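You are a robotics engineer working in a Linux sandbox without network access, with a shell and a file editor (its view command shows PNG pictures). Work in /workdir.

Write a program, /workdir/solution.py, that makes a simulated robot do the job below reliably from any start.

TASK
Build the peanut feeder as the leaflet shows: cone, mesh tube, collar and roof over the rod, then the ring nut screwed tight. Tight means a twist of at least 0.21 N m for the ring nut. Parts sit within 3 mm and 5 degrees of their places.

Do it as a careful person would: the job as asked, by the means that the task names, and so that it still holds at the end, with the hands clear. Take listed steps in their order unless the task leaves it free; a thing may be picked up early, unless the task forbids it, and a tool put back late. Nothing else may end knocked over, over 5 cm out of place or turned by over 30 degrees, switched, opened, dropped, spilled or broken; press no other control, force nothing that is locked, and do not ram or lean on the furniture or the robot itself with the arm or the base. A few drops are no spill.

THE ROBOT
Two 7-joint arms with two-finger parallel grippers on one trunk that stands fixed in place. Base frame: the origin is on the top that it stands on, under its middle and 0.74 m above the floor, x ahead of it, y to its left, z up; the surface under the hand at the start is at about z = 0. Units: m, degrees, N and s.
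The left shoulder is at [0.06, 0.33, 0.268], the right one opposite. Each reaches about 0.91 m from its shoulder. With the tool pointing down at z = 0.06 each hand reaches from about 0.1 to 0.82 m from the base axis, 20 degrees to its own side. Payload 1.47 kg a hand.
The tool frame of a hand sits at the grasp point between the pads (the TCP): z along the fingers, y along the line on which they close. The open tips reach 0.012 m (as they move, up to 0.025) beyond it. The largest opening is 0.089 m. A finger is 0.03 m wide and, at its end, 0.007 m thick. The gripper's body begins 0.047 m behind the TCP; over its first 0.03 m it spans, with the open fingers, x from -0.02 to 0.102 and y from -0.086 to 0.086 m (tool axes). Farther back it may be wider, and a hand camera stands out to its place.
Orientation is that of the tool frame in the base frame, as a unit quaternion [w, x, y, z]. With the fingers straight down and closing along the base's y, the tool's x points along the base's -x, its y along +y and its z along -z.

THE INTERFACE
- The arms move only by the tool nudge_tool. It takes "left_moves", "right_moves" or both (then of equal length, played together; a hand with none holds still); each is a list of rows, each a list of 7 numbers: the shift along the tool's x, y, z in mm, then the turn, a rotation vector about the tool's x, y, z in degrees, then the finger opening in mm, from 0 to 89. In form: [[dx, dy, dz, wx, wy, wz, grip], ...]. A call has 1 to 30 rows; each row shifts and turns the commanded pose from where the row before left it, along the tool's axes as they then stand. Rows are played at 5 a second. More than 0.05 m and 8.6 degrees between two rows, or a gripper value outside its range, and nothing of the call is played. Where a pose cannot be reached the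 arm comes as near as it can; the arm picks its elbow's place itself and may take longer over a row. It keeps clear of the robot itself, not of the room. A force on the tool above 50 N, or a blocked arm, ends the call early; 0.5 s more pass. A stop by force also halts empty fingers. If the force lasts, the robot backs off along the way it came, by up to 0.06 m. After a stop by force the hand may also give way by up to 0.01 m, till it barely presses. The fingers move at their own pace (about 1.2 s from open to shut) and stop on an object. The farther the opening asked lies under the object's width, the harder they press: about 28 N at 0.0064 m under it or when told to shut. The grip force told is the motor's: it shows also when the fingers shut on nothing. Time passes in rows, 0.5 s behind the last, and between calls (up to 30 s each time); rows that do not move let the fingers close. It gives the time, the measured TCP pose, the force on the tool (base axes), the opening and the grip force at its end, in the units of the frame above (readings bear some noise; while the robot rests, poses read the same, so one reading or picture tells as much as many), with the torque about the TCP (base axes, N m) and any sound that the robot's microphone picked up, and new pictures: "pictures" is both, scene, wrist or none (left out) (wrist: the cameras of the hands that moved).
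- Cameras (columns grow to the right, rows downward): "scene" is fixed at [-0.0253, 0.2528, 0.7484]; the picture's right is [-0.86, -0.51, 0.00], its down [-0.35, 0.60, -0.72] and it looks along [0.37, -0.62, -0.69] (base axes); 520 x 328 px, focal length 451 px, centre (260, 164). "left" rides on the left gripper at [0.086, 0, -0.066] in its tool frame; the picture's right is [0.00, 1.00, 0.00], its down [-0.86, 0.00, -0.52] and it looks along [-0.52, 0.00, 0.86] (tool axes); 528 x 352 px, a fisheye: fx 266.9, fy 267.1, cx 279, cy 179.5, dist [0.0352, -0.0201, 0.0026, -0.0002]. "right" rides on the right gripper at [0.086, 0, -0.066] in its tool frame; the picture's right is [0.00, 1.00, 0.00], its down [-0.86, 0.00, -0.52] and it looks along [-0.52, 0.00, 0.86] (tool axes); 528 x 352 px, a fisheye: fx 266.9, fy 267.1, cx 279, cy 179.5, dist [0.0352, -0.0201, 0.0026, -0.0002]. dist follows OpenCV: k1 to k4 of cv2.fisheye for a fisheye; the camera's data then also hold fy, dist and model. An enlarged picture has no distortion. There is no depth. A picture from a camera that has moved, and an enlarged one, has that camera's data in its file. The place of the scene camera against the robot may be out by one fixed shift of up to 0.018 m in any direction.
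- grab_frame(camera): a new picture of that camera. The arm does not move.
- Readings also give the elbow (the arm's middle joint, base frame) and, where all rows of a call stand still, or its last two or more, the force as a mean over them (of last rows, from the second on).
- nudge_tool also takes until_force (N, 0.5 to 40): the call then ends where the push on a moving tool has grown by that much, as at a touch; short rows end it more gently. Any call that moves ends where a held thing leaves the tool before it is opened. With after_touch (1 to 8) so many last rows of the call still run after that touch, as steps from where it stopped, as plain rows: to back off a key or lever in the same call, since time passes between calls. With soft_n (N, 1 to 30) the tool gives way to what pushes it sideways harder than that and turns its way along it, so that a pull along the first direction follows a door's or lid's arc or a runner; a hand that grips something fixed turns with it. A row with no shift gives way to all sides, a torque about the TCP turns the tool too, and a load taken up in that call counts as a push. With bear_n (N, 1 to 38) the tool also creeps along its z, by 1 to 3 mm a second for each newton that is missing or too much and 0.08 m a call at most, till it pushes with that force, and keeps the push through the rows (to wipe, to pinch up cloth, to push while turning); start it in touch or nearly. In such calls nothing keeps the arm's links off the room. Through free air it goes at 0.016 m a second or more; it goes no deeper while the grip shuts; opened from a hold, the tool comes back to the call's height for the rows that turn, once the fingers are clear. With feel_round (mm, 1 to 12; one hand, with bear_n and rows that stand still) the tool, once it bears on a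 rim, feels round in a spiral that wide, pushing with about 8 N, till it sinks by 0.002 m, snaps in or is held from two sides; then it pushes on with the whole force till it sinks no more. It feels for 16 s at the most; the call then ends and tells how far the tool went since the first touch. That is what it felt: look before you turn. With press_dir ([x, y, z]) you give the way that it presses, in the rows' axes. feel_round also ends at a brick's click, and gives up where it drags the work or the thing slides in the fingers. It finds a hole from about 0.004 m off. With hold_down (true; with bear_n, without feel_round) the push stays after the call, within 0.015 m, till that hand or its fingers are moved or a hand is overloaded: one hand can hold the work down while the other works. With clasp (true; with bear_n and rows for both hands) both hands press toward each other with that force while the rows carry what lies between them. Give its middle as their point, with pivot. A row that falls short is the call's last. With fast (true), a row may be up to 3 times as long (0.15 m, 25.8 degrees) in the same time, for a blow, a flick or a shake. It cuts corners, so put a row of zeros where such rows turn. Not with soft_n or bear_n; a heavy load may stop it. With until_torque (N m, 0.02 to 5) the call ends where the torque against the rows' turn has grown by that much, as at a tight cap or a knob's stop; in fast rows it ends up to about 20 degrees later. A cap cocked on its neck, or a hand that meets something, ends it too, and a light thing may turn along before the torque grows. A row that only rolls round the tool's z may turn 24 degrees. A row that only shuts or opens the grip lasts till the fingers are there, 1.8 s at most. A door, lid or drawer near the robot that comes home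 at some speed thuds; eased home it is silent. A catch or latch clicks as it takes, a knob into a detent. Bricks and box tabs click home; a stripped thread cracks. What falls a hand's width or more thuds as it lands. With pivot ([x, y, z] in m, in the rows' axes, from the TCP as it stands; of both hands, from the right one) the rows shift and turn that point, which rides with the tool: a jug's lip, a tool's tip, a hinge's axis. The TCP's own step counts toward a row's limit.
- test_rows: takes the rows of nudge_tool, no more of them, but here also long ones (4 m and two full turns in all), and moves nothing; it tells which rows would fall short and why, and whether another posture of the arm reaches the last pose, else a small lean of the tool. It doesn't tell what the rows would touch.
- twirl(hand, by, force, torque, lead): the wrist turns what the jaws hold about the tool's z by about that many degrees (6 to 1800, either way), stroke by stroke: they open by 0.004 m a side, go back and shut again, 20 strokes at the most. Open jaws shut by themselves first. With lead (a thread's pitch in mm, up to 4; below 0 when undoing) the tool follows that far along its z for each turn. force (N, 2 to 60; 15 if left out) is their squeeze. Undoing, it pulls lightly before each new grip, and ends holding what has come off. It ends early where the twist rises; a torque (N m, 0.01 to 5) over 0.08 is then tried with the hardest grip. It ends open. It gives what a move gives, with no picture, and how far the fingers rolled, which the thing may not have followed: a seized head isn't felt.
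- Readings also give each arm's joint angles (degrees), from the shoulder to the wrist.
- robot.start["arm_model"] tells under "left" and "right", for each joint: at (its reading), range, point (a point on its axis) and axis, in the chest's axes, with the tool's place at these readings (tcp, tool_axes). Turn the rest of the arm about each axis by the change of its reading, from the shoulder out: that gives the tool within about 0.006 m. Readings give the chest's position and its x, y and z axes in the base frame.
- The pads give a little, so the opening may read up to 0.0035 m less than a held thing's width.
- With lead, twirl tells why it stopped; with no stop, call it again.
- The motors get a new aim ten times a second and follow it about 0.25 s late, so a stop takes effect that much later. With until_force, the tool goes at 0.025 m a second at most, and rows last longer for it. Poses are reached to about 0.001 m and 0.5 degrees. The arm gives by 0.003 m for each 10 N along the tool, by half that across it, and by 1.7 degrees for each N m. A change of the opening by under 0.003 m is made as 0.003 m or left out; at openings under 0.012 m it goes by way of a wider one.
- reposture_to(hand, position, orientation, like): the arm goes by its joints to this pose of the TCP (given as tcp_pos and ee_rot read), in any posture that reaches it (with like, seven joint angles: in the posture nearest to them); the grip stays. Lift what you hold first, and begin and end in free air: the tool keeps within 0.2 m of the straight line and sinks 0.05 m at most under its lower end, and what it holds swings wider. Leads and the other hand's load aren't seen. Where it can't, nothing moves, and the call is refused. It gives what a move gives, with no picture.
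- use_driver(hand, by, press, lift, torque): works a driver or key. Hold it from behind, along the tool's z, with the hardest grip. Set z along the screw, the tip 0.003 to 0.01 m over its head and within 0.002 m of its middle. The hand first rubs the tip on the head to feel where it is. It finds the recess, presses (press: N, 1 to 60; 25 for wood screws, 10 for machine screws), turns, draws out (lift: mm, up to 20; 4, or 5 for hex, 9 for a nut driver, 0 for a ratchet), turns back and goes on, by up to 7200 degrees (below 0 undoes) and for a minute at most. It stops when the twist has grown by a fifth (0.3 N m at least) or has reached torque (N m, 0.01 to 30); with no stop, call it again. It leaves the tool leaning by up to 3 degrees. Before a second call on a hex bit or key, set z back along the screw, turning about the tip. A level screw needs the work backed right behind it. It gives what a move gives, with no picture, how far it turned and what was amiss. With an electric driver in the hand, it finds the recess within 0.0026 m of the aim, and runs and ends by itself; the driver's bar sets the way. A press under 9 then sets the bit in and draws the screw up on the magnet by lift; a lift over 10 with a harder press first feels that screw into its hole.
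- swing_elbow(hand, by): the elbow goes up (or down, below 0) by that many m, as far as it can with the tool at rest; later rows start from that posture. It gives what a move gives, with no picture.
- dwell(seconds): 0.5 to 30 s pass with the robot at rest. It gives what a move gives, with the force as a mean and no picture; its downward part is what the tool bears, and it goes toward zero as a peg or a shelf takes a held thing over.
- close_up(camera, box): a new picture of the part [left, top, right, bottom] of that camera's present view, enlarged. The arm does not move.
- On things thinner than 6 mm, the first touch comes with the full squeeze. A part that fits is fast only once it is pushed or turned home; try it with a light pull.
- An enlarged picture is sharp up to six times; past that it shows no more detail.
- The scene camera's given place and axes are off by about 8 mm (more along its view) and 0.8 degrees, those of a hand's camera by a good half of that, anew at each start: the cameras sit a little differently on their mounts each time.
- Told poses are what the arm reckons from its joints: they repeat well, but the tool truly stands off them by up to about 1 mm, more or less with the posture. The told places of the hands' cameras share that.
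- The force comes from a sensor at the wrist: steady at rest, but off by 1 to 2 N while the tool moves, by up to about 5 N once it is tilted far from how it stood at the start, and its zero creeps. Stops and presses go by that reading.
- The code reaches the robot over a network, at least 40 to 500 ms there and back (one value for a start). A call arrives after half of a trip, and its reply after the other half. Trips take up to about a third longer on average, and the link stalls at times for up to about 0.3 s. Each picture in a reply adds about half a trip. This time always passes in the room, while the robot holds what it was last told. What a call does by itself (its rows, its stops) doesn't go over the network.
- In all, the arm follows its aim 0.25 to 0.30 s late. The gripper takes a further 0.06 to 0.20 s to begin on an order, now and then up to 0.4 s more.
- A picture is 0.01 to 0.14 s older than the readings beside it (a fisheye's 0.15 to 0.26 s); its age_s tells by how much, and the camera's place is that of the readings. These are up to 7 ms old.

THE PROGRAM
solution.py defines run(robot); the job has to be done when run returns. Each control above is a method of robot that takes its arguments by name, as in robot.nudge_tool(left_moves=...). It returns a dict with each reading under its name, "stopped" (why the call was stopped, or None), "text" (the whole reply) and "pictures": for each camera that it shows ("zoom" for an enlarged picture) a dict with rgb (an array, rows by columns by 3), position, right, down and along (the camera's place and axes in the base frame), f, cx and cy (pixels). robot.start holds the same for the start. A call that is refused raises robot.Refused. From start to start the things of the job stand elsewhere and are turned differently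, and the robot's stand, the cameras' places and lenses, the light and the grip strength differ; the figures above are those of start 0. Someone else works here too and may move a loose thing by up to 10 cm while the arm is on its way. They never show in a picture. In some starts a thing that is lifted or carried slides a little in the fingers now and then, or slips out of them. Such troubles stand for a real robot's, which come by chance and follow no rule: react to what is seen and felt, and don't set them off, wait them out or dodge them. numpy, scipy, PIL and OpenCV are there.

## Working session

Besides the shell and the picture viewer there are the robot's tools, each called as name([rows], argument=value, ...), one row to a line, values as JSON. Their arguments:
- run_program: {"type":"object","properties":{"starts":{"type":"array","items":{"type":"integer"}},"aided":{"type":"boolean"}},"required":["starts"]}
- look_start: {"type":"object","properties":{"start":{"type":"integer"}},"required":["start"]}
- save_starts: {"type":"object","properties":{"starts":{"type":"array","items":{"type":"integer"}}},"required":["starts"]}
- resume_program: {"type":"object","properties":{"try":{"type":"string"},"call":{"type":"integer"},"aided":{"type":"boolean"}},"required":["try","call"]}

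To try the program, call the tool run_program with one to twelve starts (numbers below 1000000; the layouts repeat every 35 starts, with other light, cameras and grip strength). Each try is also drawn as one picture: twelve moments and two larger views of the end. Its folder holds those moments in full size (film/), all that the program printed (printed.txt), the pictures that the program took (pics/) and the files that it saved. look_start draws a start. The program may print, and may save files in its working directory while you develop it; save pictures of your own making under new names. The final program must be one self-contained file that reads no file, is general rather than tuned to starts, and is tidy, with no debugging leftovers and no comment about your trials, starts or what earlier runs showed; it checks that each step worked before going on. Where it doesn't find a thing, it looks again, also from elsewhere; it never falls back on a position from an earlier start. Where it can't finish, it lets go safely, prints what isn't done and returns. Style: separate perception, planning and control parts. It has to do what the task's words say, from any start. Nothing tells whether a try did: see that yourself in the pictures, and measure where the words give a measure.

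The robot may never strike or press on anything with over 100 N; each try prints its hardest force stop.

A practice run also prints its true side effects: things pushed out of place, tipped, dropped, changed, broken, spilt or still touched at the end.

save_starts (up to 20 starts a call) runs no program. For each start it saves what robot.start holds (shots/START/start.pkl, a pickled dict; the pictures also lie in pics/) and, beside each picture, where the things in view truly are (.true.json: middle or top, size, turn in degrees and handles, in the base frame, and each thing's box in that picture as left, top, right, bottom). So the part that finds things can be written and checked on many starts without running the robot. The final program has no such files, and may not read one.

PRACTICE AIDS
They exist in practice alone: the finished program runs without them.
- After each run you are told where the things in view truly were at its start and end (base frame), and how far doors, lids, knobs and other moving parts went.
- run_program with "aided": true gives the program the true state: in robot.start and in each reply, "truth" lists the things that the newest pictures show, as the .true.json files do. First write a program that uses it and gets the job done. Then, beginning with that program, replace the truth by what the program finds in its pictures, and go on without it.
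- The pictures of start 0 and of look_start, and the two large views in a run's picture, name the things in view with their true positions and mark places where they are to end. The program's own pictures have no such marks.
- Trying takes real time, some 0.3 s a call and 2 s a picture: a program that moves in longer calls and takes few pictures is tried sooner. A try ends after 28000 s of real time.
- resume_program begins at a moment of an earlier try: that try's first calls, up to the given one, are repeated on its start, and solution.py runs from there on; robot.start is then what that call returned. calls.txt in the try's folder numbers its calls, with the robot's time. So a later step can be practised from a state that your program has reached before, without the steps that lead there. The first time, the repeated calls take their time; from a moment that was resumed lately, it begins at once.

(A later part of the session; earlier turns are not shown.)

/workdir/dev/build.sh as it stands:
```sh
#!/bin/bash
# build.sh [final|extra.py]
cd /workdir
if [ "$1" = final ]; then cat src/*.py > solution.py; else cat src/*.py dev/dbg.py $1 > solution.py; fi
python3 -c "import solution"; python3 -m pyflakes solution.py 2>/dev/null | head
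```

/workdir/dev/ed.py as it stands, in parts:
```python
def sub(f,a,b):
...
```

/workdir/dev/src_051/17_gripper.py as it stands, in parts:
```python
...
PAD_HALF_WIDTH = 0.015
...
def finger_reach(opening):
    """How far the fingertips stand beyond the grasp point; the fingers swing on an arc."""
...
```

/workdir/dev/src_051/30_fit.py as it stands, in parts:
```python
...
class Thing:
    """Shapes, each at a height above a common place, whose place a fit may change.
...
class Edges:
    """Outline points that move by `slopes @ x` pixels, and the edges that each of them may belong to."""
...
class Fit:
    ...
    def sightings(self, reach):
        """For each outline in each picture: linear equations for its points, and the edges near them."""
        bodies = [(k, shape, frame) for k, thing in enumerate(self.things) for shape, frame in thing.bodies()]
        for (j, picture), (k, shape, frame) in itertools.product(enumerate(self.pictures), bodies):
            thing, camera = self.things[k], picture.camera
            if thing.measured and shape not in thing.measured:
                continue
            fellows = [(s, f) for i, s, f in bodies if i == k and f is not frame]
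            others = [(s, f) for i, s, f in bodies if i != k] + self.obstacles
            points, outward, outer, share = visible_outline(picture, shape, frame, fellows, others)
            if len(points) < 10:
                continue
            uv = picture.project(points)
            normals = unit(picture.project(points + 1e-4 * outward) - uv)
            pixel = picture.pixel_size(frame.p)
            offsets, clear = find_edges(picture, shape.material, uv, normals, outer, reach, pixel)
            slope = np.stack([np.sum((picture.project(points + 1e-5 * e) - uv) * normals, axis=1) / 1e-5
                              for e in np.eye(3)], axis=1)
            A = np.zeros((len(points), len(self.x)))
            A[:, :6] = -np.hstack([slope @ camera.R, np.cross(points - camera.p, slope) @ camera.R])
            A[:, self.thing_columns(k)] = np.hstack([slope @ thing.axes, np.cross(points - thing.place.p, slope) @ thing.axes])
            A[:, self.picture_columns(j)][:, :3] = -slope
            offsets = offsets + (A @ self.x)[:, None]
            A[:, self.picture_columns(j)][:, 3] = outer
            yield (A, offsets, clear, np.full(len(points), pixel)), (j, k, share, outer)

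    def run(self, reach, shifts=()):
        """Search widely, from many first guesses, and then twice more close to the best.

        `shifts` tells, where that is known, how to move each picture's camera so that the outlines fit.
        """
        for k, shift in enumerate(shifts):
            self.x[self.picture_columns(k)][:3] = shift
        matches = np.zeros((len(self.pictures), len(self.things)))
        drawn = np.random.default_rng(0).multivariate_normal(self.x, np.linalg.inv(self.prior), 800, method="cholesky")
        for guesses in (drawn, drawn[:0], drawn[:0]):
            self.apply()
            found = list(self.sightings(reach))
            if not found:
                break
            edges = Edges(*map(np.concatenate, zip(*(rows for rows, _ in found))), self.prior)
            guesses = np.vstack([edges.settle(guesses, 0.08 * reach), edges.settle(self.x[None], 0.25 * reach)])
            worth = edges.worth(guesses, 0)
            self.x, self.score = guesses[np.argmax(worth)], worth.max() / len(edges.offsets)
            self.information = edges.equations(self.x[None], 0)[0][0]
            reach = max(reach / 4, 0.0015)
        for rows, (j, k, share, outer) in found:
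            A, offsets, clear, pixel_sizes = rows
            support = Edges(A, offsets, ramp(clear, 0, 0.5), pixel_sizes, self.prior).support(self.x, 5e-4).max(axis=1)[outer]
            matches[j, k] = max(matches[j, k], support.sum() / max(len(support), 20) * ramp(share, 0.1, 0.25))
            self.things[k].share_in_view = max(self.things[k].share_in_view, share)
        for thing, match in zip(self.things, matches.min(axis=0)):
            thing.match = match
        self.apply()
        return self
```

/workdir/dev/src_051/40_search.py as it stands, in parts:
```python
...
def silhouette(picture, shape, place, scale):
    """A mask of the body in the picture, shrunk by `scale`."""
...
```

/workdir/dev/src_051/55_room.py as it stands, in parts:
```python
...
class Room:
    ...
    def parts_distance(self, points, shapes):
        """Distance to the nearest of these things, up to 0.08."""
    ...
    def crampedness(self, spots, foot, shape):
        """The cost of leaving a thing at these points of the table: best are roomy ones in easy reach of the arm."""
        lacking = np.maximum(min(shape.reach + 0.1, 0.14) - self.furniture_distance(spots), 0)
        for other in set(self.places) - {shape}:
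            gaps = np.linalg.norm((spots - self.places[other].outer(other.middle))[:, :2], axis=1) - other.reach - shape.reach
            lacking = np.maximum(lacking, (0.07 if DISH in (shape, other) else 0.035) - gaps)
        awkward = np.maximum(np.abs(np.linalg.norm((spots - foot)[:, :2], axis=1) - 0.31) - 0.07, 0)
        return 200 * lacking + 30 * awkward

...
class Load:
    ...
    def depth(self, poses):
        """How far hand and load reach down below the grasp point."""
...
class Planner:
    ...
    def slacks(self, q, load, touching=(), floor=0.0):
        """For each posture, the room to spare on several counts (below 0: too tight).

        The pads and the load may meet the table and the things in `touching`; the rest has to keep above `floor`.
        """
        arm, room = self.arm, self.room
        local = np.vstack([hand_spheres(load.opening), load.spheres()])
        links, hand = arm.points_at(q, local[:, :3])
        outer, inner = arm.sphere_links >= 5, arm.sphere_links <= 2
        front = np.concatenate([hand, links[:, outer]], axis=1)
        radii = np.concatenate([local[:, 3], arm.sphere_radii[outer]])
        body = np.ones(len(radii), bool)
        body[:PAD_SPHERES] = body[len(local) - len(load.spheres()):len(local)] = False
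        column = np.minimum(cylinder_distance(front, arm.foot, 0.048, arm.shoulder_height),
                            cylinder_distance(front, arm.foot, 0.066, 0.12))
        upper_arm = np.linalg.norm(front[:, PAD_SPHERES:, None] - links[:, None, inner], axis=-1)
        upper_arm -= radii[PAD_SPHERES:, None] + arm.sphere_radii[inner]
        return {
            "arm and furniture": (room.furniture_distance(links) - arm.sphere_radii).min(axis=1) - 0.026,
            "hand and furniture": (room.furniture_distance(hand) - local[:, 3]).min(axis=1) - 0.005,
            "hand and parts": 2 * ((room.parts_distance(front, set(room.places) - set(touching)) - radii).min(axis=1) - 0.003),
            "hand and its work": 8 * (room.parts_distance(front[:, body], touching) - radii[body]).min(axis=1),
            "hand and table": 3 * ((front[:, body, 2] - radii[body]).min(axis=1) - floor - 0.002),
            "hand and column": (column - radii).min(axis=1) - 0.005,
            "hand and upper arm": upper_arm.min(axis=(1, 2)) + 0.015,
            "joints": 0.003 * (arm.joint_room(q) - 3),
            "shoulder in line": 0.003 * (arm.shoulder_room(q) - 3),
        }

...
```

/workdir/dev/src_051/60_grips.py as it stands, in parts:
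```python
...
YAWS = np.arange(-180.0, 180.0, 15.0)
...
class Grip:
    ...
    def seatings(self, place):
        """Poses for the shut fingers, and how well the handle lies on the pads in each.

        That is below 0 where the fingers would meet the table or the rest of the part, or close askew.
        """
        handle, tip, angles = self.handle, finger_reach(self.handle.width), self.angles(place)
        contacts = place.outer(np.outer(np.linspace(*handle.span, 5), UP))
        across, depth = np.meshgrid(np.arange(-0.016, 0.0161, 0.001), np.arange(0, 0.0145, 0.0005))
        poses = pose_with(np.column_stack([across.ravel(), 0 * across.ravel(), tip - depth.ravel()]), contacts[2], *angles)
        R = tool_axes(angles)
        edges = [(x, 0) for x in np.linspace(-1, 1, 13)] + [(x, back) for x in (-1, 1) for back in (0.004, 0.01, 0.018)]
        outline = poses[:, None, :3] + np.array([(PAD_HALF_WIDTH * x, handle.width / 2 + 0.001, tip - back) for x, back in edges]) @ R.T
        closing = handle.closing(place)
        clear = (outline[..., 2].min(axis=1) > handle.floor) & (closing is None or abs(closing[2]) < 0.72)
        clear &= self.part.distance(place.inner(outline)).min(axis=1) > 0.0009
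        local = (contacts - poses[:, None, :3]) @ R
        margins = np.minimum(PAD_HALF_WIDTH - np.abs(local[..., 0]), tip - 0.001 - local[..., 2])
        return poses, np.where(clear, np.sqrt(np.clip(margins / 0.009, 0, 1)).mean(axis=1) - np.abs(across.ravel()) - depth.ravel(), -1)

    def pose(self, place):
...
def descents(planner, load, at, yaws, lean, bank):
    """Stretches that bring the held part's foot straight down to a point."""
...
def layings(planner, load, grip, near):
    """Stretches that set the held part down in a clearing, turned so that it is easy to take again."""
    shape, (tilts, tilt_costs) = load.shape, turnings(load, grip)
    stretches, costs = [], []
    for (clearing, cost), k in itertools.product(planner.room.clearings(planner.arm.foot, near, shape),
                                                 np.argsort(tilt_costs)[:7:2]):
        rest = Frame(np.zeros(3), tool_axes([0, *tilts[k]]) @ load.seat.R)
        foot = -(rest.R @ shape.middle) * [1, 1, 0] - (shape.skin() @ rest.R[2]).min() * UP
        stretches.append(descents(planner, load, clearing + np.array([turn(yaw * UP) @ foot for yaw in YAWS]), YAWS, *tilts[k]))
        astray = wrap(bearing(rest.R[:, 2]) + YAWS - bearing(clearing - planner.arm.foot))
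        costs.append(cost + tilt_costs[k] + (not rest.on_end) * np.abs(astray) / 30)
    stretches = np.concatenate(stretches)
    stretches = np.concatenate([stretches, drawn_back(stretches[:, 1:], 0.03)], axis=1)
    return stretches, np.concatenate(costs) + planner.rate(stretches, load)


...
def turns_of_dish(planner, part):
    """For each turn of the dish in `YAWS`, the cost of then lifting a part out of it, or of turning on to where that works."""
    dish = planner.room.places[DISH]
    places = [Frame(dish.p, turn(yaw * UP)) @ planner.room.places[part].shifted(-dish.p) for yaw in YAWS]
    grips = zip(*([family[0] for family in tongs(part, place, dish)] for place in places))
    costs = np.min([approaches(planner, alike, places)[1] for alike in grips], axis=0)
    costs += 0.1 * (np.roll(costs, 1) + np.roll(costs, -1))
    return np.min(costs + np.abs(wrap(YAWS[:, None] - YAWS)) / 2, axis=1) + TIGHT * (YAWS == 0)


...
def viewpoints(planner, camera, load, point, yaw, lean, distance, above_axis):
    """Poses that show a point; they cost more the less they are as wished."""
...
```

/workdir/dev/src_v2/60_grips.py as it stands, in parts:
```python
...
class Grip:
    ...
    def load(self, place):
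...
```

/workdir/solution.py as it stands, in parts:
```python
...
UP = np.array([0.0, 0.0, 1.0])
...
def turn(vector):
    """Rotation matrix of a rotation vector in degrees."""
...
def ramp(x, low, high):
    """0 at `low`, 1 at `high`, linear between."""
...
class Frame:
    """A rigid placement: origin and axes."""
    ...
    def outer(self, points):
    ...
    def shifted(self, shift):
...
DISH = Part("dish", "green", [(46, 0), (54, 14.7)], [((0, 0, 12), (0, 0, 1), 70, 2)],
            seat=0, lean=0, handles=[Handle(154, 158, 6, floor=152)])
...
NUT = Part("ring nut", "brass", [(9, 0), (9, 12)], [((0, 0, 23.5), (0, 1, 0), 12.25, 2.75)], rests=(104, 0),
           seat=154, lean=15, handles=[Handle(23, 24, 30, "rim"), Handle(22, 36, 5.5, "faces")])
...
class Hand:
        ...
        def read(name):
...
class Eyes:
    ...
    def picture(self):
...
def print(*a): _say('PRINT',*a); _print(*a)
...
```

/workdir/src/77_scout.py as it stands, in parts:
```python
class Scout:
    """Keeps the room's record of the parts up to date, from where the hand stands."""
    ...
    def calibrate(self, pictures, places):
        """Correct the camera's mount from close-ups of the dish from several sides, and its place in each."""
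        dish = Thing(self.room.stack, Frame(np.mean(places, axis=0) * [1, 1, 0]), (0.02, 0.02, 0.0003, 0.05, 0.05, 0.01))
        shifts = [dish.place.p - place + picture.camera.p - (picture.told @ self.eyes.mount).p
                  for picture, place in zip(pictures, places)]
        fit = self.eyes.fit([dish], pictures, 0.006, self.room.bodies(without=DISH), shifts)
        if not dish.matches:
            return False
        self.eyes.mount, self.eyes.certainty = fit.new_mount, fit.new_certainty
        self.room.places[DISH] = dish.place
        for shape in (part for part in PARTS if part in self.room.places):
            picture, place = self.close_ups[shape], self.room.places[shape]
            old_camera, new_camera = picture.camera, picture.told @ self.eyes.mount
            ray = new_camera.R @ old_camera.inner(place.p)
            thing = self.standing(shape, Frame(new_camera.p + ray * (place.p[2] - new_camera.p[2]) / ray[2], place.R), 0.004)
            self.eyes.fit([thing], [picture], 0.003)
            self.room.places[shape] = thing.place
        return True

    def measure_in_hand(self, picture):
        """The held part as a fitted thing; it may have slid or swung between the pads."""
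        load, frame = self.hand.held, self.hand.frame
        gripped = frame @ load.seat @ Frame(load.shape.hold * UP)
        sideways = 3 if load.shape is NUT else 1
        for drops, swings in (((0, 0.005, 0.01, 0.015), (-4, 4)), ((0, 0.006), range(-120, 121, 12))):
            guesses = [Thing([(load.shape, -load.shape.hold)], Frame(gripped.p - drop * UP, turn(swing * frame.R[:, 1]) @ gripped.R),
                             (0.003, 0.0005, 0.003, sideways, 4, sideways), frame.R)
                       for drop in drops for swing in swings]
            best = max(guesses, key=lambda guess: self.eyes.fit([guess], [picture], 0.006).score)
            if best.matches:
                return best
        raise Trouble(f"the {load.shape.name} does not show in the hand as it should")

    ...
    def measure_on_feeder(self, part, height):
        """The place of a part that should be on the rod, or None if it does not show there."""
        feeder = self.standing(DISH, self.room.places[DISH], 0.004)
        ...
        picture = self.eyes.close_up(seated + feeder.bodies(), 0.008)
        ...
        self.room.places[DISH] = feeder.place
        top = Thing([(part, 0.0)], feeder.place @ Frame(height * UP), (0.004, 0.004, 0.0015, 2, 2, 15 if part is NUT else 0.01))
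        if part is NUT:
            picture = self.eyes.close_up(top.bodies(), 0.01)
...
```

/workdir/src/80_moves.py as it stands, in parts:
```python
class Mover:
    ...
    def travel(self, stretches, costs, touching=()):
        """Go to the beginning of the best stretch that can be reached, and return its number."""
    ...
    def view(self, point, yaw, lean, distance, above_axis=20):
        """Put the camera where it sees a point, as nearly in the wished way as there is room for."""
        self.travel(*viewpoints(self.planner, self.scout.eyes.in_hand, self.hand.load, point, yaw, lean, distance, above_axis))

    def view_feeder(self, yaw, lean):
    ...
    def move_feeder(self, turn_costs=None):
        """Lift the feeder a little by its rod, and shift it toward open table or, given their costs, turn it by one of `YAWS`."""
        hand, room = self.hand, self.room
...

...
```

```bash
cd /workdir && cat src/10_shapes.py src/17_gripper.py src/20_camera.py src/35_table.py src/40_search.py | cut -c1-140
```

```text
# ----------------------------------------------------------------------------------------------
# The parts' shapes
# ----------------------------------------------------------------------------------------------

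class Shape:
    """A body of revolution about z with its foot at z = 0, plus rings of round wire.

    `profile` lists (radius, height) from the foot up; a ring is (middle, axis, radius, wire radius).
    `bore` is the radius of the hole in its top. All these are given in millimetres.
    `rests` lists the tilts at which the body can lie on a table, the usual one first.
    """
    GOOD_MATCH = 0.4

    def __init__(self, name, material, profile, rings=(), bore=0, rests=(0,)):
        self.name, self.material, self.bore, self.rests = name, material, bore / 1000, rests
        self.profile = np.array(profile, float) / 1000
        self.rings = [(np.array(c) / 1000, np.array(a, float), r / 1000, w / 1000) for c, a, r, w in rings]
        self.radius = max([self.profile[:, 0].max()] + [r + w for _, _, r, w in self.rings])
        self.height = max([self.profile[-1, 1]]
                          + [c[2] + w + r * (1 - a[2]) for c, a, r, w in self.rings])
        self.middle = self.height / 2 * UP
        self.reach = np.hypot(self.radius, self.height / 2)

    def skin(self, margin=0.0, count=24):
        """Points on the body's rims and wires, moved outward by `margin`."""
        points = [circle(r + margin, UP, count) + (z + margin * (2 * z / self.height - 1)) * UP for r, z in self.profile]
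        for middle, axis, radius, wire in self.rings:
            thick = max(wire + margin, 0)
            points += [circle(radius + thick * out, axis, count) + middle + thick * along * axis
                       for out, along in ((1, 0), (0, 1), (0, -1))]
        return np.vstack(points)

    def lying(self, tilt, yaw, roll=0):
        """The body's place when it rests on the table with its middle above the origin."""
        R = turn(yaw * UP) @ turn([tilt, 0, 0]) @ turn(roll * UP)
        return Frame(-(R @ self.middle) * [1, 1, 0] - (self.skin() @ R[2]).min() * UP, R)

    def distance(self, points):
        """Distance of points from the body, 0 inside."""
        rz = np.stack([np.hypot(points[..., 0], points[..., 1]), points[..., 2]], axis=-1)
        r, z = self.profile.T
        corners = np.vstack([[0, z[0]], self.profile, [0, z[-1]]])
        d = np.full(points.shape[:-1], np.inf)
        for a, b in zip(corners, corners[1:]):
            t = np.clip((rz - a) @ (b - a) / ((b - a) @ (b - a)), 0, 1)
            d = np.minimum(d, np.linalg.norm(rz - a - t[..., None] * (b - a), axis=-1))
        d[rz[..., 0] < np.interp(rz[..., 1], z, r, left=0, right=0)] = 0
        for middle, axis, radius, wire in self.rings:
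            along = (points - middle) @ axis
            across = np.linalg.norm(points - middle - along[..., None] * axis, axis=-1)
            d = np.minimum(d, np.maximum(np.hypot(across - radius, along) - wire, 0))
        return d

    def hides(self, eye, points, beyond=-0.002):
        """Whether the lines of sight from `eye` to `points`, made longer by `beyond`, meet the body."""
        rays = unit(points - eye)
        t = rays @ (self.middle - eye) - self.reach
        end = np.minimum(t + 2 * self.reach, np.linalg.norm(points - eye, axis=-1) + beyond)
        met = np.zeros(len(points), bool)
        going = (np.linalg.norm(np.cross(rays, self.middle - eye), axis=-1) < self.reach) & (t < end)
        for _ in range(80):
            i = np.flatnonzero(going)
            if not len(i):
                break
            d = self.distance(eye + rays[i] * t[i, None])
            met[i] = d < 5e-5
            t[i] += np.maximum(d, 2e-4)
            going[i] = ~met[i] & (t[i] < end[i])
        return met

    def rims(self):
        return [*self.profile, (self.bore, self.height)]

    def shows(self, eye, points):
        """Whether points on the body's edges can be seen from `eye`."""
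        return ~self.hides(eye, points, beyond=-0.0004)

    def outline(self, eye):
        """Points of the edges seen from `eye`, the outward direction at each, and which are on the silhouette."""
        spacing = max(self.radius / 14, 0.001)
        points, tangents = [], []
        for r, z in self.rims():
            rim = circle(r, UP, int(2 * np.pi * r / spacing))
            points.append(rim + z * UP)
            tangents.append(np.cross(UP, rim))
        for (r0, z0), (r1, z1) in zip(self.profile, self.profile[1:]):
            cosine = (r0 + (r1 - r0) / (z1 - z0 + 1e-9) * (eye[2] - z0)) / (np.hypot(*eye[:2]) + 1e-9)
            if z1 > z0 and abs(cosine) < 1:
                for side in (-1, 1):
                    spoke = heading(bearing(eye) + side * np.degrees(np.arccos(cosine)))
                    a, b = r0 * spoke + z0 * UP, r1 * spoke + z1 * UP
                    line = np.linspace(a, b, int(np.linalg.norm(b - a) / spacing) + 3)[1:-1]
                    points.append(line)
                    tangents.append(np.tile(b - a, (len(line), 1)))
        for middle, axis, radius, wire in self.rings:
            core = circle(radius, axis, int(2 * np.pi * radius / spacing))
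            tangent = np.cross(axis, core)
            across = unit(np.cross(tangent, core + middle - eye))
            points += [core + middle + wire * across, core + middle - wire * across]
            tangents += [tangent, tangent]
        points = np.vstack(points)
        across = unit(np.cross(np.vstack(tangents), points - eye))
        ahead = self.hides(eye, points + 2e-4 * across, beyond=1.0)
        behind = self.hides(eye, points - 2e-4 * across, beyond=1.0)
        outer = ahead != behind
        seen = outer | self.shows(eye, points)
        return points[seen], np.where(ahead[:, None], -across, across)[seen], outer[seen]




# ----------------------------------------------------------------------------------------------
# The gripper's shape, in tool axes
# ----------------------------------------------------------------------------------------------

PAD_HALF_WIDTH = 0.015
PAD_SPHERES = 18


def finger_reach(opening):
    """How far the fingertips stand beyond the grasp point; the fingers swing on an arc."""
    return np.interp(opening, [0.0, 0.018, 0.032, 0.042, 0.056, 0.075, 0.089],
                     [0.0245, 0.025, 0.0246, 0.0237, 0.0214, 0.0168, 0.012])


def fingertips(opening):
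    """The corners of the fingers' ends."""
    return np.array(list(itertools.product((-PAD_HALF_WIDTH, PAD_HALF_WIDTH), (-opening / 2, opening / 2), [finger_reach(opening)])))


def hand_spheres(opening):
    """Spheres (x, y, z, radius) in tool axes that cover the hand; the pads come first."""
    half, tip = opening / 2, finger_reach(opening)
    pads = [(x, side * (half + 0.004), tip - back, 0.004)
            for side in (-1, 1) for x in (-0.011, 0.0, 0.011) for back in (0.004, 0.02, 0.036)]
    links = [(0, side * (half + out), z, r) for side in (-1, 1)
             for out, z, r in ((0.014, tip - 0.042, 0.014), (0.028, -0.05, 0.018))]
    body = [(0, y, -0.068, 0.022) for y in (-0.032, 0, 0.032)]
    body += [(0, -0.018, -0.095, 0.036), (0, 0.018, -0.095, 0.036), (0, 0, -0.13, 0.042),
             (-0.044, 0, -0.095, 0.02), (-0.044, 0, -0.115, 0.02),
             (0.092, 0, -0.087, 0.022), (0.068, 0, -0.112, 0.02)]
    return np.array(pads + links + body)


def finger_boxes(opening, margin):
    """Point clouds of the boxes that cover the fingers."""
    half, tip = opening / 2, finger_reach(opening)
    for side, (wide, thick, back, front) in itertools.product(
            (-1, 1), ((0.015, 0.0075, -0.045, 0.0), (0.015, 0.014, -0.06, -0.015), (0.019, 0.04, -0.075, -0.036))):
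        yield np.array(list(itertools.product(
            np.linspace(-wide - margin, wide + margin, 3),
            side * np.linspace(half - margin, half + thick + margin, 3),
            np.linspace(tip + back, tip + front + margin, 4))))


# ----------------------------------------------------------------------------------------------
# Perception: pictures and colours
# ----------------------------------------------------------------------------------------------

class Lens:
    """Pinhole or fisheye projection between camera axes and pixels."""

    def __init__(self, data):
        self.f = np.array([data["f"], data.get("fy", data["f"])])
        self.c = np.array([data["cx"], data["cy"]])
        self.k = np.array(data["dist"]) if data.get("model") == "fisheye" else None
        self.size = np.array(data["rgb"].shape[1::-1])

    def project(self, q):
        if self.k is None:
            return q[..., :2] / np.maximum(q[..., 2:], 1e-4) * self.f + self.c
        r = np.hypot(q[..., 0], q[..., 1]) + 1e-12
        t = np.arctan2(r, q[..., 2])
        d = t * np.polyval([*self.k[::-1], 1.0], np.minimum(t, 1.5) ** 2)
        return q[..., :2] * (d / r)[..., None] * self.f + self.c

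    def shows(self, uv, border=2):
        inside = np.all((uv > border) & (uv < self.size - 1 - border), axis=-1)
        if self.k is None:
            return inside
        return inside & (np.linalg.norm((uv - self.c) / self.f, axis=-1) < FISHEYE_FIELD)


def log_colours(rgb, blur):
    """Per pixel: red against green, blue against yellow, and brightness, all as logarithms."""
    r, g, b = cv2.split(np.log(cv2.GaussianBlur(rgb.astype(np.float32), (0, 0), blur) + 6))
    return np.dstack([r - g, b - (r + g) / 2, (r + g + b) / 3])


def wood_colour(rgb):
    """The table's colour in a balanced picture that shows a good deal of it."""
    c = log_colours(rgb, 1.0)
    return np.median(c[(c[..., 0] > 0.05) & (c[..., 1] < -0.25) & (c[..., 2] > 3.6)], axis=0)


def likeness(c, material):
    """How much (0 to 1) log colours, taken relative to the table's, look like a material."""
    red, blue, bright = c[..., 0], c[..., 1], c[..., 2]
    if material == "wood":
        return ramp(np.hypot(1.4 * red, blue), 0.2, 0.1) * ramp(bright, -2.0, -1.6)
    if material == "green":
        return ramp(red + 0.3 * blue, -0.1, -0.22) * ramp(blue, 0.1, 0.25)
    if material == "yellow":
        return ramp(blue, -0.3, -0.8)
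    if material == "brass":
        return ramp(blue, -0.1, -0.3) * ramp(red, -0.2, -0.1)
    grey = ramp(blue, 0.05, 0.2) * ramp(red + 0.3 * blue, -0.2, -0.12)
    if material == "steel":
        return grey * ramp(bright, -1.2, -0.8)
    if material == "paper":
        return grey * ramp(bright, -0.9, -0.5)
    return np.maximum(grey * ramp(bright, 0.0, -0.4), ramp(bright, -1.4, -1.9) * ramp(red, -0.45, -0.3))


class Picture:
    """A picture with the camera's told place and the corrected one."""

    def __init__(self, data, mount, wood):
        self.lens = Lens(data)
        axes = np.array([data["right"], data["down"], data["along"]], float).T
        self.told = Frame(np.array(data["position"], float), Rotation.from_matrix(axes).as_matrix())
        self.camera = self.told @ mount
        self.rgb = data["rgb"]
        self.smooth = cv2.GaussianBlur(self.rgb.astype(np.float32), (0, 0), 0.8)
        self.colours = log_colours(self.rgb, 0.8) - wood.astype(np.float32)
        self.free = self.lens.shows(np.moveaxis(np.indices(self.lens.size), 0, -1)).T.astype(np.float32, order="C")
        self.maps = {}

    def project(self, points):
        return self.lens.project(self.camera.inner(points))

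    def pixel_size(self, point):
        return max(np.linalg.norm(self.camera.inner(point)), 0.03) / self.lens.f[0]

    def cover(self, points):
        """Leave out the pixels behind the hull of these points."""
        uv = np.clip(self.project(points), -1e4, 1e4)
        cv2.fillConvexPoly(self.free, cv2.convexHull(np.round(uv).astype(np.int32)), 0.0)

    def material(self, name):
        if name not in self.maps:
            self.maps[name] = likeness(self.colours, name).astype(np.float32)
        return self.maps[name]

    def busy(self, radius):
        """The strength of the edges round each pixel, 0 in plain patches wider than twice the radius."""
        if radius not in self.maps:
            edges = 2 * np.linalg.norm(np.dstack(np.gradient(self.smooth, axis=(0, 1))), axis=-1)
            self.maps[radius] = cv2.morphologyEx(edges, cv2.MORPH_CLOSE, np.ones((2 * radius + 1,) * 2))
        return self.maps[radius]

    def mesh(self, point):
        """How much (0 to 1) each pixel looks like wire mesh that is as far away as the point."""
        return ramp(self.busy(int(0.003 / self.pixel_size(point))) / (np.linalg.norm(self.smooth, axis=-1) + 40), 0.06, 0.11)

    @staticmethod
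    def sample(image, uv):
        count = uv.size // 2
        block = np.resize(np.clip(uv, -1e4, 1e4).astype(np.float32), (count // 256 + 1, 256, 2))
        values = cv2.remap(image, block, None, cv2.INTER_LINEAR)
        return values.reshape(-1, *image.shape[2:])[:count].reshape(uv.shape[:-1] + image.shape[2:])


# ----------------------------------------------------------------------------------------------
# Perception: the table and what stands round it
# ----------------------------------------------------------------------------------------------

WOOD_HUE = np.array([1.17, 1.0, 0.715])
CELL = 0.005
GRID_X, GRID_Y = np.arange(-0.1, 0.9, CELL), np.arange(-1.1, 0.5, CELL)
GRID = np.stack(np.broadcast_arrays(GRID_X[:, None], GRID_Y[None], 0.0), axis=-1)


def white_balance(data):
    """Gains that undo a camera's colour cast and poor exposure, judged by the table in front of the right arm."""
    picture = Picture(data, Frame(np.zeros(3)), np.zeros(3))
    uv = picture.project(GRID[(GRID_X > 0.12) & (GRID_X < 0.38)][:, (GRID_Y > -0.45) & (GRID_Y < 0)])
    table = picture.sample(picture.smooth, uv)[picture.lens.shows(uv)] + 1
    brightness = np.median(table[:, 1])
    return WOOD_HUE / np.median(table / table[:, 1:2], axis=0) * np.clip(brightness, 100, 170) / brightness


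def from_above(pictures, material):
    """Per picture, maps of the table's plane: where it shows the material, and where it shows at all."""
    uvs = [picture.project(GRID) for picture in pictures]
    seen = np.array([picture.sample(picture.free, uv) for picture, uv in zip(pictures, uvs)])
    return seen * np.array([p.sample(p.material(material), uv) for p, uv in zip(pictures, uvs)]), seen


def table_edge(wood, seen, positions, plausible):
    """Where the wood begins along the maps' second axis, or None."""
    amount, share = wood.sum(axis=0) * CELL, wood.sum(axis=0) / (seen.sum(axis=0) + 0.2)
    before = np.repeat([1 / 6, 0], 6)
    rise = np.correlate(amount, before[::-1] - before, "same") * (1 - np.correlate(share, before, "same")) ** 2
    best = np.argmax(rise * plausible)
    return positions[best - 1:best + 1].mean() if rise[best] > 0.04 else None


def right_edge(pictures):
    wood, seen = (m.max(axis=0)[(GRID_X > 0) & (GRID_X < 0.55)] for m in from_above(pictures, "wood"))
    return table_edge(wood, seen, GRID_Y, (GRID_Y < -0.4) & (GRID_Y > -1.05))


def bare_table(pictures):
    """The map of the largest patch of wood."""
    wood = (from_above(pictures, "wood")[0].max(axis=0) > 0.6).astype(np.uint8)
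    _, patches, sizes, _ = cv2.connectedComponentsWithStats(cv2.morphologyEx(wood, cv2.MORPH_OPEN, np.ones((3, 3))))
    return patches == 1 + np.argmax(sizes[1:, cv2.CC_STAT_AREA])


def front_edge(bare):
    return GRID_X[np.flatnonzero(bare.sum(axis=1) * CELL > 0.04)[-1]]


@dataclass
class Leaflet:
    """A standing leaflet: `foot` is the middle of its lower edge, with x pointing into it."""
    foot: Frame
    half_width: float = 0.215
    HEIGHT, SLOPE = 0.27, np.radians(25)

    def distance(self, points):
        x, y, z = np.moveaxis(self.foot.inner(points), -1, 0)
        gaps = np.stack([z * np.sin(self.SLOPE) - x * np.cos(self.SLOPE), np.abs(y) - self.half_width, z - self.HEIGHT])
        return np.linalg.norm(np.maximum(gaps, 0), axis=0) + np.minimum(gaps.max(axis=0), 0)


def find_leaflets(pictures, front):
    """Leaflets show as a straight edge with wood before it and paper behind it."""
    wood = from_above(pictures, "wood")[0].max(axis=0)
    paper = from_above(pictures, "paper")[0].max(axis=0) * (1 - wood)
    edge = np.roll(wood, 2, axis=0) * np.roll(cv2.dilate(paper, np.ones((3, 1))), -2, axis=0)
    edge *= ramp(np.roll(cv2.blur(wood, (1, 16)), -9, axis=0), 0.5, 0.2)
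    edge *= ((GRID_X > 0.37) & (GRID_X < front - 0.04))[:, None]
    turns, reach = np.arange(-16, 17), int(Leaflet.half_width / CELL)
    line = np.zeros((2 * reach + 1, 2 * reach + 1), np.float32)
    line[reach] = 1 / len(line)
    scores, leaflets = [], []
    for angle in turns:
        turned = cv2.warpAffine(line, cv2.getRotationMatrix2D((reach, reach), float(angle), 1), line.shape)
        shown, crossed = (cv2.filter2D(m, -1, turned, borderType=cv2.BORDER_CONSTANT)
                          for m in (edge, np.roll(wood, -4, axis=0)))
        scores.append((shown > 0.2) * (shown - crossed))
    scores = np.array(scores)
    while scores.max() > 0.15:
        k, i, j = np.unravel_index(scores.argmax(), scores.shape)
        leaflets.append(Leaflet(Frame(GRID[i, j] - [CELL, 0, 0], turn(turns[k] * UP))))
        scores[:, :, np.abs(GRID_Y - GRID_Y[j]) < 1.8 * Leaflet.half_width] = 0
    return leaflets


# ----------------------------------------------------------------------------------------------
# Perception: spotting parts on the table
# ----------------------------------------------------------------------------------------------

def shares(picture, points, materials):
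    """For each row of points: the share that is in view, and the shares of those that show each material."""
    uv = picture.project(points)
    seen = picture.sample(picture.free, uv)
    return [seen.mean(axis=1)] + [(seen * picture.sample(picture.material(name), uv)).sum(axis=1) / (seen.sum(axis=1) + 1e-6)
                                  for name in materials]


def spot(picture, layers, spots, tilts, crowded):
    """Scored places for a thing above the `spots`, best first.

    It has its colour, and wood round it; where it may be `crowded`, other colours round it count too.
    """
    shape = layers[0][0]
    inside = np.vstack([layer.skin(-0.003, 12) + height * UP for layer, height in layers if layer is not ROD])
    directions = circle(1.0, UP, 24) + np.resize([0.02, -0.02], 24)[:, None] * UP
    found = []
    for tilt in tilts:
        core = shape.lying(tilt, 0).outer(inside)
        skin = shape.lying(tilt, 0).outer(shape.skin())
        halo = skin[np.argmax(directions @ skin.T, axis=1)] + 0.007 * directions
        likely = spots[shares(picture, spots[:, None] + core[::5], [shape.material])[1] > 0.1]
        for yaw in range(0, 360, 15) if tilt % 180 or shape is NUT else [0]:
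            R = turn(yaw * UP)
            seen, wood, own = shares(picture, likely[:, None] + core @ R.T, ["wood", shape.material])
            seen_round, wood_round, own_round = shares(picture, likely[:, None] + halo @ R.T, ["wood", shape.material])
            apart = np.maximum(wood_round, crowded * (0.7 - own_round))
            score = (1 - wood) * ramp(own, 0.05, 0.25 if shape is DISH else 0.7) * apart
            score *= ramp(np.minimum(seen, seen_round), 0.2, 0.75)
            found.append(np.column_stack([score, likely, np.tile([tilt, yaw], (len(likely), 1))]))
    found = np.vstack(found)
    while len(found):
        score, *middle, tilt, yaw = found[np.argmax(found[:, 0])]
        yield score, shape.lying(tilt, yaw).shifted(middle)
        found = found[np.linalg.norm(found[:, 1:4] - middle, axis=1) > shape.reach]


def shows_mesh(picture, place):
    """Whether most of the tube's wall, at this place, looks like mesh."""
    uv = picture.project(place.outer(circle(TUBE.radius, UP, 24)[:, None] + np.outer(np.linspace(0.015, 0.095, 9), UP)))
    seen = picture.sample(picture.free, uv)
    return np.sum(seen * picture.sample(picture.mesh(place.p), uv)) > 0.65 * seen.sum()


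def silhouette(picture, shape, place, scale):
    """A mask of the body in the picture, shrunk by `scale`."""
    mask = np.zeros(np.round(scale * picture.lens.size[::-1]).astype(int), np.float32)

    def pixels(points):
        return np.round(8 * scale * np.clip(picture.project(place.outer(points)), -1e4, 1e4)).astype(np.int32)

    rims = [pixels(circle(r, UP, 24) + z * UP) for r, z in shape.profile]
    for a, b in zip(rims, rims[1:]):
        cv2.fillConvexPoly(mask, cv2.convexHull(np.vstack([a, b])), 1.0, shift=3)
    for middle, axis, radius, wire in shape.rings:
        thickness = max(round(2 * wire * scale / picture.pixel_size(place.p)), 1)
        cv2.polylines(mask, [pixels(circle(radius, axis, 24) + middle)], True, 1.0, thickness, shift=3)
    return mask


def tumbled(picture, shape, middle, ground):
    """Some places, unlike each other, in which a part lying near `middle` would cover most of its colour.

    It rests on something level at the height `ground`.
    """
    eye, scale, reach = picture.camera.p, min(picture.pixel_size(middle) / 0.0007, 1.0), 30
    own = picture.mesh(middle) if shape is TUBE else picture.material(shape.material)
    own = cv2.morphologyEx(own, cv2.MORPH_CLOSE, np.ones((int(3 / scale),) * 2))
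    evidence = cv2.resize((own - 0.4) * picture.free, np.round(scale * picture.lens.size).astype(int), interpolation=cv2.INTER_AREA)
    evidence, found = np.pad(evidence, reach), []
    tilts = {*shape.rests, *range(0, 91 if shape is TUBE else 181, 15)}
    for tilt, roll in itertools.product(tilts, range(0, 180, 30) if shape is NUT else [0]):
        for yaw in range(0, 360, 15) if tilt % 180 else [0]:
            place = shape.lying(tilt, yaw, roll).shifted(ground * UP)
            seen_at = eye + (middle - eye) * (place.outer(shape.middle)[2] - eye[2]) / (middle - eye)[2]
            place = place.shifted(seen_at * [1, 1, 0])
            _, cover, _, best = cv2.minMaxLoc(cv2.matchTemplate(evidence, silhouette(picture, shape, place, scale), cv2.TM_CCORR))
            slopes = scale * (picture.project(seen_at + 0.001 * np.eye(3)[:2]) - picture.project(seen_at)) / 0.001
            shift = np.linalg.solve(slopes.T, np.subtract(best, reach))
            found.append((cover * (1.05 if tilt in shape.rests and tilt * roll == 0 else 1), tilt, place.shifted([*shift, 0])))
    found.sort(key=lambda entry: -entry[0])
    places = [next(place for _, tilt, place in found if tilt == rest) for rest in shape.rests]
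    for *_, place in found:
        if all(angle_between(place.R[:, 2], other.R[:, 2]) > 20 or shape is NUT and abs(place.R[:, 0] @ other.R[:, 0]) < 0.9
               for other in places):
            places.append(place)
            if len(places) == 12:
                break
    return places


def best_turned(picture, shape, place):
    """The place turned about its axis, and shifted a little, so that the shape covers most of its colour."""
    places = [place @ Frame(np.array([x, y, 0]), turn(yaw * UP))
              for yaw in range(0, 180, 10) for x, y in itertools.product((-0.002, 0, 0.002), repeat=2)]
    points = np.array([p.outer(shape.skin(-0.0015)) for p in places])
    return places[np.argmax(shares(picture, points, [shape.material])[1])]
```

```bash
cd /workdir && PYTHONPATH=dev python3 - <<'E'
from ed import sub
sub('17_gripper.py','''    return np.array(list(itertools.product((-PAD_HALF_WIDTH, PAD_HALF_WIDTH), (-opening / 2, opening / 2), [finger_reach(opening)])))''',
'''    return np.array([(x * PAD_HALF_WIDTH, y * opening / 2, finger_reach(opening)) for x in (-1, 1) for y in (-1, 1)])''')
sub('30_fit.py','''np.hstack([slope @ thing.axes, np.cross(points - thing.place.p, slope) @ thing.axes])''',
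'''np.hstack([slope @ thing.axes,
                                                     np.cross(points - thing.place.p, slope) @ thing.axes])''')
sub('30_fit.py','''            support = Edges(A, offsets, ramp(clear, 0, 0.5), pixel_sizes, self.prior).support(self.x, 5e-4).max(axis=1)[outer]
''','''            edges = Edges(A, offsets, ramp(clear, 0, 0.5), pixel_sizes, self.prior)
            support = edges.support(self.x, 5e-4).max(axis=1)[outer]
''')
sub('40_search.py','''    evidence = cv2.resize((own - 0.4) * picture.free, np.round(scale * picture.lens.size).astype(int), interpolation=cv2.INTER_AREA)
    evidence, found = np.pad(evidence, reach), []
''','''    size, found = np.round(scale * picture.lens.size).astype(int), []
    evidence = np.pad(cv2.resize((own - 0.4) * picture.free, size, interpolation=cv2.INTER_AREA), reach)
''')
sub('40_search.py','''            _, cover, _, best = cv2.minMaxLoc(cv2.matchTemplate(evidence, silhouette(picture, shape, place, scale), cv2.TM_CCORR))
''','''            mask = silhouette(picture, shape, place, scale)
            _, cover, _, best = cv2.minMaxLoc(cv2.matchTemplate(evidence, mask, cv2.TM_CCORR))
''')
sub('40_search.py','''            found.append((cover * (1.05 if tilt in shape.rests and tilt * roll == 0 else 1), tilt, place.shifted([*shift, 0])))
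''','''            at_rest = tilt in shape.rests and tilt * roll == 0
            found.append((cover * (1.05 if at_rest else 1), tilt, place.shifted([*shift, 0])))
''')
sub('55_room.py','''            gaps = np.linalg.norm((spots - self.places[other].outer(other.middle))[:, :2], axis=1) - other.reach - shape.reach
''','''            middle = self.places[other].outer(other.middle)
            gaps = np.linalg.norm((spots - middle)[:, :2], axis=1) - other.reach - shape.reach
''')
sub('55_room.py','''        return {
            "arm and furniture"''','''        other_parts = set(room.places) - set(touching)
        return {
            "arm and furniture"''')
sub('55_room.py','''room.parts_distance(front, set(room.places) - set(touching))''','''room.parts_distance(front, other_parts)''')
sub('60_grips.py','''        outline = poses[:, None, :3] + np.array([(PAD_HALF_WIDTH * x, handle.width / 2 + 0.001, tip - back) for x, back in edges]) @ R.T
''','''        pad = np.array([(PAD_HALF_WIDTH * x, handle.width / 2 + 0.001, tip - back) for x, back in edges])
        outline = poses[:, None, :3] + pad @ R.T
''')
sub('60_grips.py','''        return poses, np.where(clear, np.sqrt(np.clip(margins / 0.009, 0, 1)).mean(axis=1) - np.abs(across.ravel()) - depth.ravel(), -1)
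''','''        firmness = np.sqrt(np.clip(margins / 0.009, 0, 1)).mean(axis=1) - np.abs(across.ravel()) - depth.ravel()
        return poses, np.where(clear, firmness, -1)
''')
sub('60_grips.py','''        stretches.append(descents(planner, load, clearing + np.array([turn(yaw * UP) @ foot for yaw in YAWS]), YAWS, *tilts[k]))
''','''        feet = clearing + np.array([turn(yaw * UP) @ foot for yaw in YAWS])
        stretches.append(descents(planner, load, feet, YAWS, *tilts[k]))
''')
sub('60_grips.py','''For each turn of the dish in `YAWS`, the cost of then lifting a part out of it, or of turning on to where that works.''',
'''For each turn of the dish in `YAWS`, the cost of then lifting a part out of it, or of turning on till that works.''')
sub('77_scout.py','''            guesses = [Thing([(load.shape, -load.shape.hold)], Frame(gripped.p - drop * UP, turn(swing * frame.R[:, 1]) @ gripped.R),
                             (0.003, 0.0005, 0.003, sideways, 4, sideways), frame.R)
''','''            guesses = [Thing([(load.shape, -load.shape.hold)],
                             Frame(gripped.p - drop * UP, turn(swing * frame.R[:, 1]) @ gripped.R),
                             (0.003, 0.0005, 0.003, sideways, 4, sideways), frame.R)
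''')
sub('77_scout.py','''        top = Thing([(part, 0.0)], feeder.place @ Frame(height * UP), (0.004, 0.004, 0.0015, 2, 2, 15 if part is NUT else 0.01))
''','''        doubt = (0.004, 0.004, 0.0015, 2, 2, 15 if part is NUT else 0.01)
        top = Thing([(part, 0.0)], feeder.place @ Frame(height * UP), doubt)
''')
sub('80_moves.py','''        self.travel(*viewpoints(self.planner, self.scout.eyes.in_hand, self.hand.load, point, yaw, lean, distance, above_axis))
''','''        camera = self.scout.eyes.in_hand
        self.travel(*viewpoints(self.planner, camera, self.hand.load, point, yaw, lean, distance, above_axis))
''')
sub('80_moves.py','''Lift the feeder a little by its rod, and shift it toward open table or, given their costs, turn it by one of `YAWS`.''',
'''Lift the feeder a little by its rod; shift it toward open table or, given their costs, turn it by one of `YAWS`.''')
E
bash dev/build.sh final; awk 'length>126{print FILENAME": "FNR": "length}' solution.py
cat > dev/replay.py <<'E'
import sys,pickle,numpy as np
sys.path.insert(0,'/workdir')
import solution as S
class Done(BaseException): pass
class Fake:
    class Refused(Exception): pass
    def __init__(s,log): s.log=log; s.i=0; s.start=log[0][2]; s.worst=0
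    def __getattr__(s,name):
        def call(**kw):
            s.i+=1
            if s.i>=len(s.log): raise Done('end')
            n,k,r=s.log[s.i]
            if n!=name: raise Done(f'diverged at {s.i}: {n} vs {name}')
            for key in ('right_moves','box'):
                if key in kw and (np.shape(kw[key])!=np.shape(k[key]) or np.abs(np.array(kw[key])-k[key]).max()>(30 if key=='box' else 15)): raise Done(f'diverged at {s.i}: {key}')
            return r
        return call
f=S.Scout.calibrate
def c(s,*a):
    r=f(s,*a); print('  after calibrate',{k.name:np.round(1000*v.p,1).tolist() for k,v in s.room.places.items()}); return r
S.Scout.calibrate=c
for run in sys.argv[1:]:
    R=Fake(pickle.load(open(f'/workdir/runs/{run}/log.pkl','rb')))
    try: S.run(R); print(run,'whole')
    except Done as e: print(run,e,len(R.log))
E
(timeout 200 python3 dev/replay.py 052_start755 052_start748 052_start763 & timeout 200 python3 dev/replay.py 052_start745; wait)
```

```text
  after calibrate {'ring nut': [237.9, -478.3, 11.8], 'dish': [390.4, -219.5, -0.1], 'roof': [379.0, -394.7, 0.1], 'mesh tube': [426.0, -75.2, 0.1]}
052_start745 diverged at 44: right_moves 333
  after calibrate {'collar': [367.1, -675.4, 0.1], 'ring nut': [461.8, -614.2, 11.7], 'dish': [377.1, -475.6, -0.1], 'mesh tube': [393.3, -300.5, -0.2]}
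052_start755 diverged at 44: grab_frame vs nudge_tool 661
  after calibrate {'roof': [151.7, -504.8, 0.5], 'ring nut': [209.8, -620.0, 11.6], 'dish': [356.4, -471.3, 0.0], 'mesh tube': [372.6, -264.8, -0.4]}
Trying again to put on the cone: the cone slipped out of the fingers.
Trying again to put on the cone: the cone is not where it was.
Trying again to put on the cone: the cone lies otherwise than it seemed.
Trying again to put on the cone: the cone slipped out of the fingers.
Trying again to put on the cone: the cone slipped out of the fingers.
052_start748 diverged at 136: grab_frame vs nudge_tool 429
  after calibrate {'collar': [269.6, -661.5, 0.1], 'roof': [384.8, -581.6, -0.1], 'ring nut': [213.9, -580.2, 11.8], 'dish': [403.9, -405.8, 0.0], 'mesh tube': [391.7, -264.5, -0.4]}
Trying again to put on the cone: the cone is not where it was.
052_start763 diverged at 51: right_moves 428
```

```bash
cd /workdir && grep -E "^\[(3[6-9]|4[0-6])\]" runs/052_start745/dbg.txt | cut -c1-170; cp solution.py /tmp/new.py; python3 - <<'E'
import re
s=open('/workdir/solution.py').read()
old='''        self.room.places[DISH] = dish.place
        for shape in (part for part in PARTS if part in self.room.places):
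'''
assert old in s
open('/tmp/solution.py','w').write(s.replace(old,'        for shape in list(self.close_ups):\n'))
open('/tmp/replay.py','w').write(open('/workdir/dev/replay.py').read().replace("sys.path.insert(0,'/workdir')","sys.path.insert(0,'/tmp')"))
E
cd /tmp && (timeout 150 python3 /tmp/replay.py 052_start745 & timeout 150 python3 /tmp/replay.py 052_start766; wait)
```

```text
[37]    nudge go<pick<fetch 5 {'until_force': 10} t 75.8 p [246.9, -110.2, 84.7] F [0.3, -0.3, 0.0] Tz -0.04 w 38.1  
[38] fit <lambda> cone [219.3, -137.7, 0.2] match 0.98 
[39]    nudge go<pick<fetch 1  t 77.1 p [237.4, -119.9, 69.8] F [0.2, -0.1, 0.1] Tz -0.02 w 38.1  
[40]    nudge go<reach_in<pick 7 {'until_force': 8} t 79.1 p [222.4, -134.3, 47.9] F [0.1, -0.2, 0.1] Tz -0.02 w 38.1  
[41]    nudge reach_in<pick<fetch 1  t 79.9 p [223.3, -134.6, 48.1] F [0.1, -0.4, 0.1] Tz -0.03 w 38.1  
[42]    nudge set_fingers<pick<fetch 1  t 81.3 p [223.0, -134.2, 48.2] F [0.1, 0.1, 0.9] Tz -0.01 w 17.6  
[43]    nudge rise<travel<view 11  t 84.5 p [222.9, -135.5, 233.6] F [0.3, -0.1, -0.2] Tz -0.04 w 17.6  
[43] route to [419.0, -329.0, 238.0, -75.0, 30.0, 0.0] cost 0.8 min 0.8 total 1.0  cpu 16
[44]    nudge pass_through<travel<view 11  t 87.7 p [337.4, -200.3, 236.3] F [0.1, -0.1, -0.2] Tz 0.0 w 17.6  
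[45]    nudge pass_through<travel<view 10  t 90.3 p [418.8, -329.0, 238.8] F [0.1, -0.1, -0.2] Tz 0.01 w 17.6  
[45] arrived; joint miss 1 [ -2. -11. -13. 128.  24.  79.  52.]
  after calibrate {'ring nut': [237.9, -478.3, 11.8], 'dish': [390.4, -219.9, 0.1], 'roof': [379.0, -394.7, 0.1], 'mesh tube': [426.0, -75.2, 0.1]}
The feeder is built; the nut was tightened with 0.45 N m.
052_start745 whole
  after calibrate {'collar': [214.2, -566.0, -0.0], 'roof': [483.6, -583.4, 0.2], 'dish': [384.5, -411.7, -0.0], 'mesh tube': [346.3, -177.2, 0.1]}
Trying again to put on the ring nut: the ring nut slipped out of the fingers.
The feeder is built; the nut was tightened with 0.43 N m.
052_start766 whole
```

```bash
cd /workdir && bash dev/build.sh final && cp -r src dev/src_053 && cp solution.py dev/final_053.py && grep -n -E "open\(|pickle|truth|import " solution.py | grep -v is_open
```

```text
6:import itertools
7:from dataclasses import dataclass, field
9:import cv2
10:import numpy as np
11:from scipy.spatial.transform import Rotation
```

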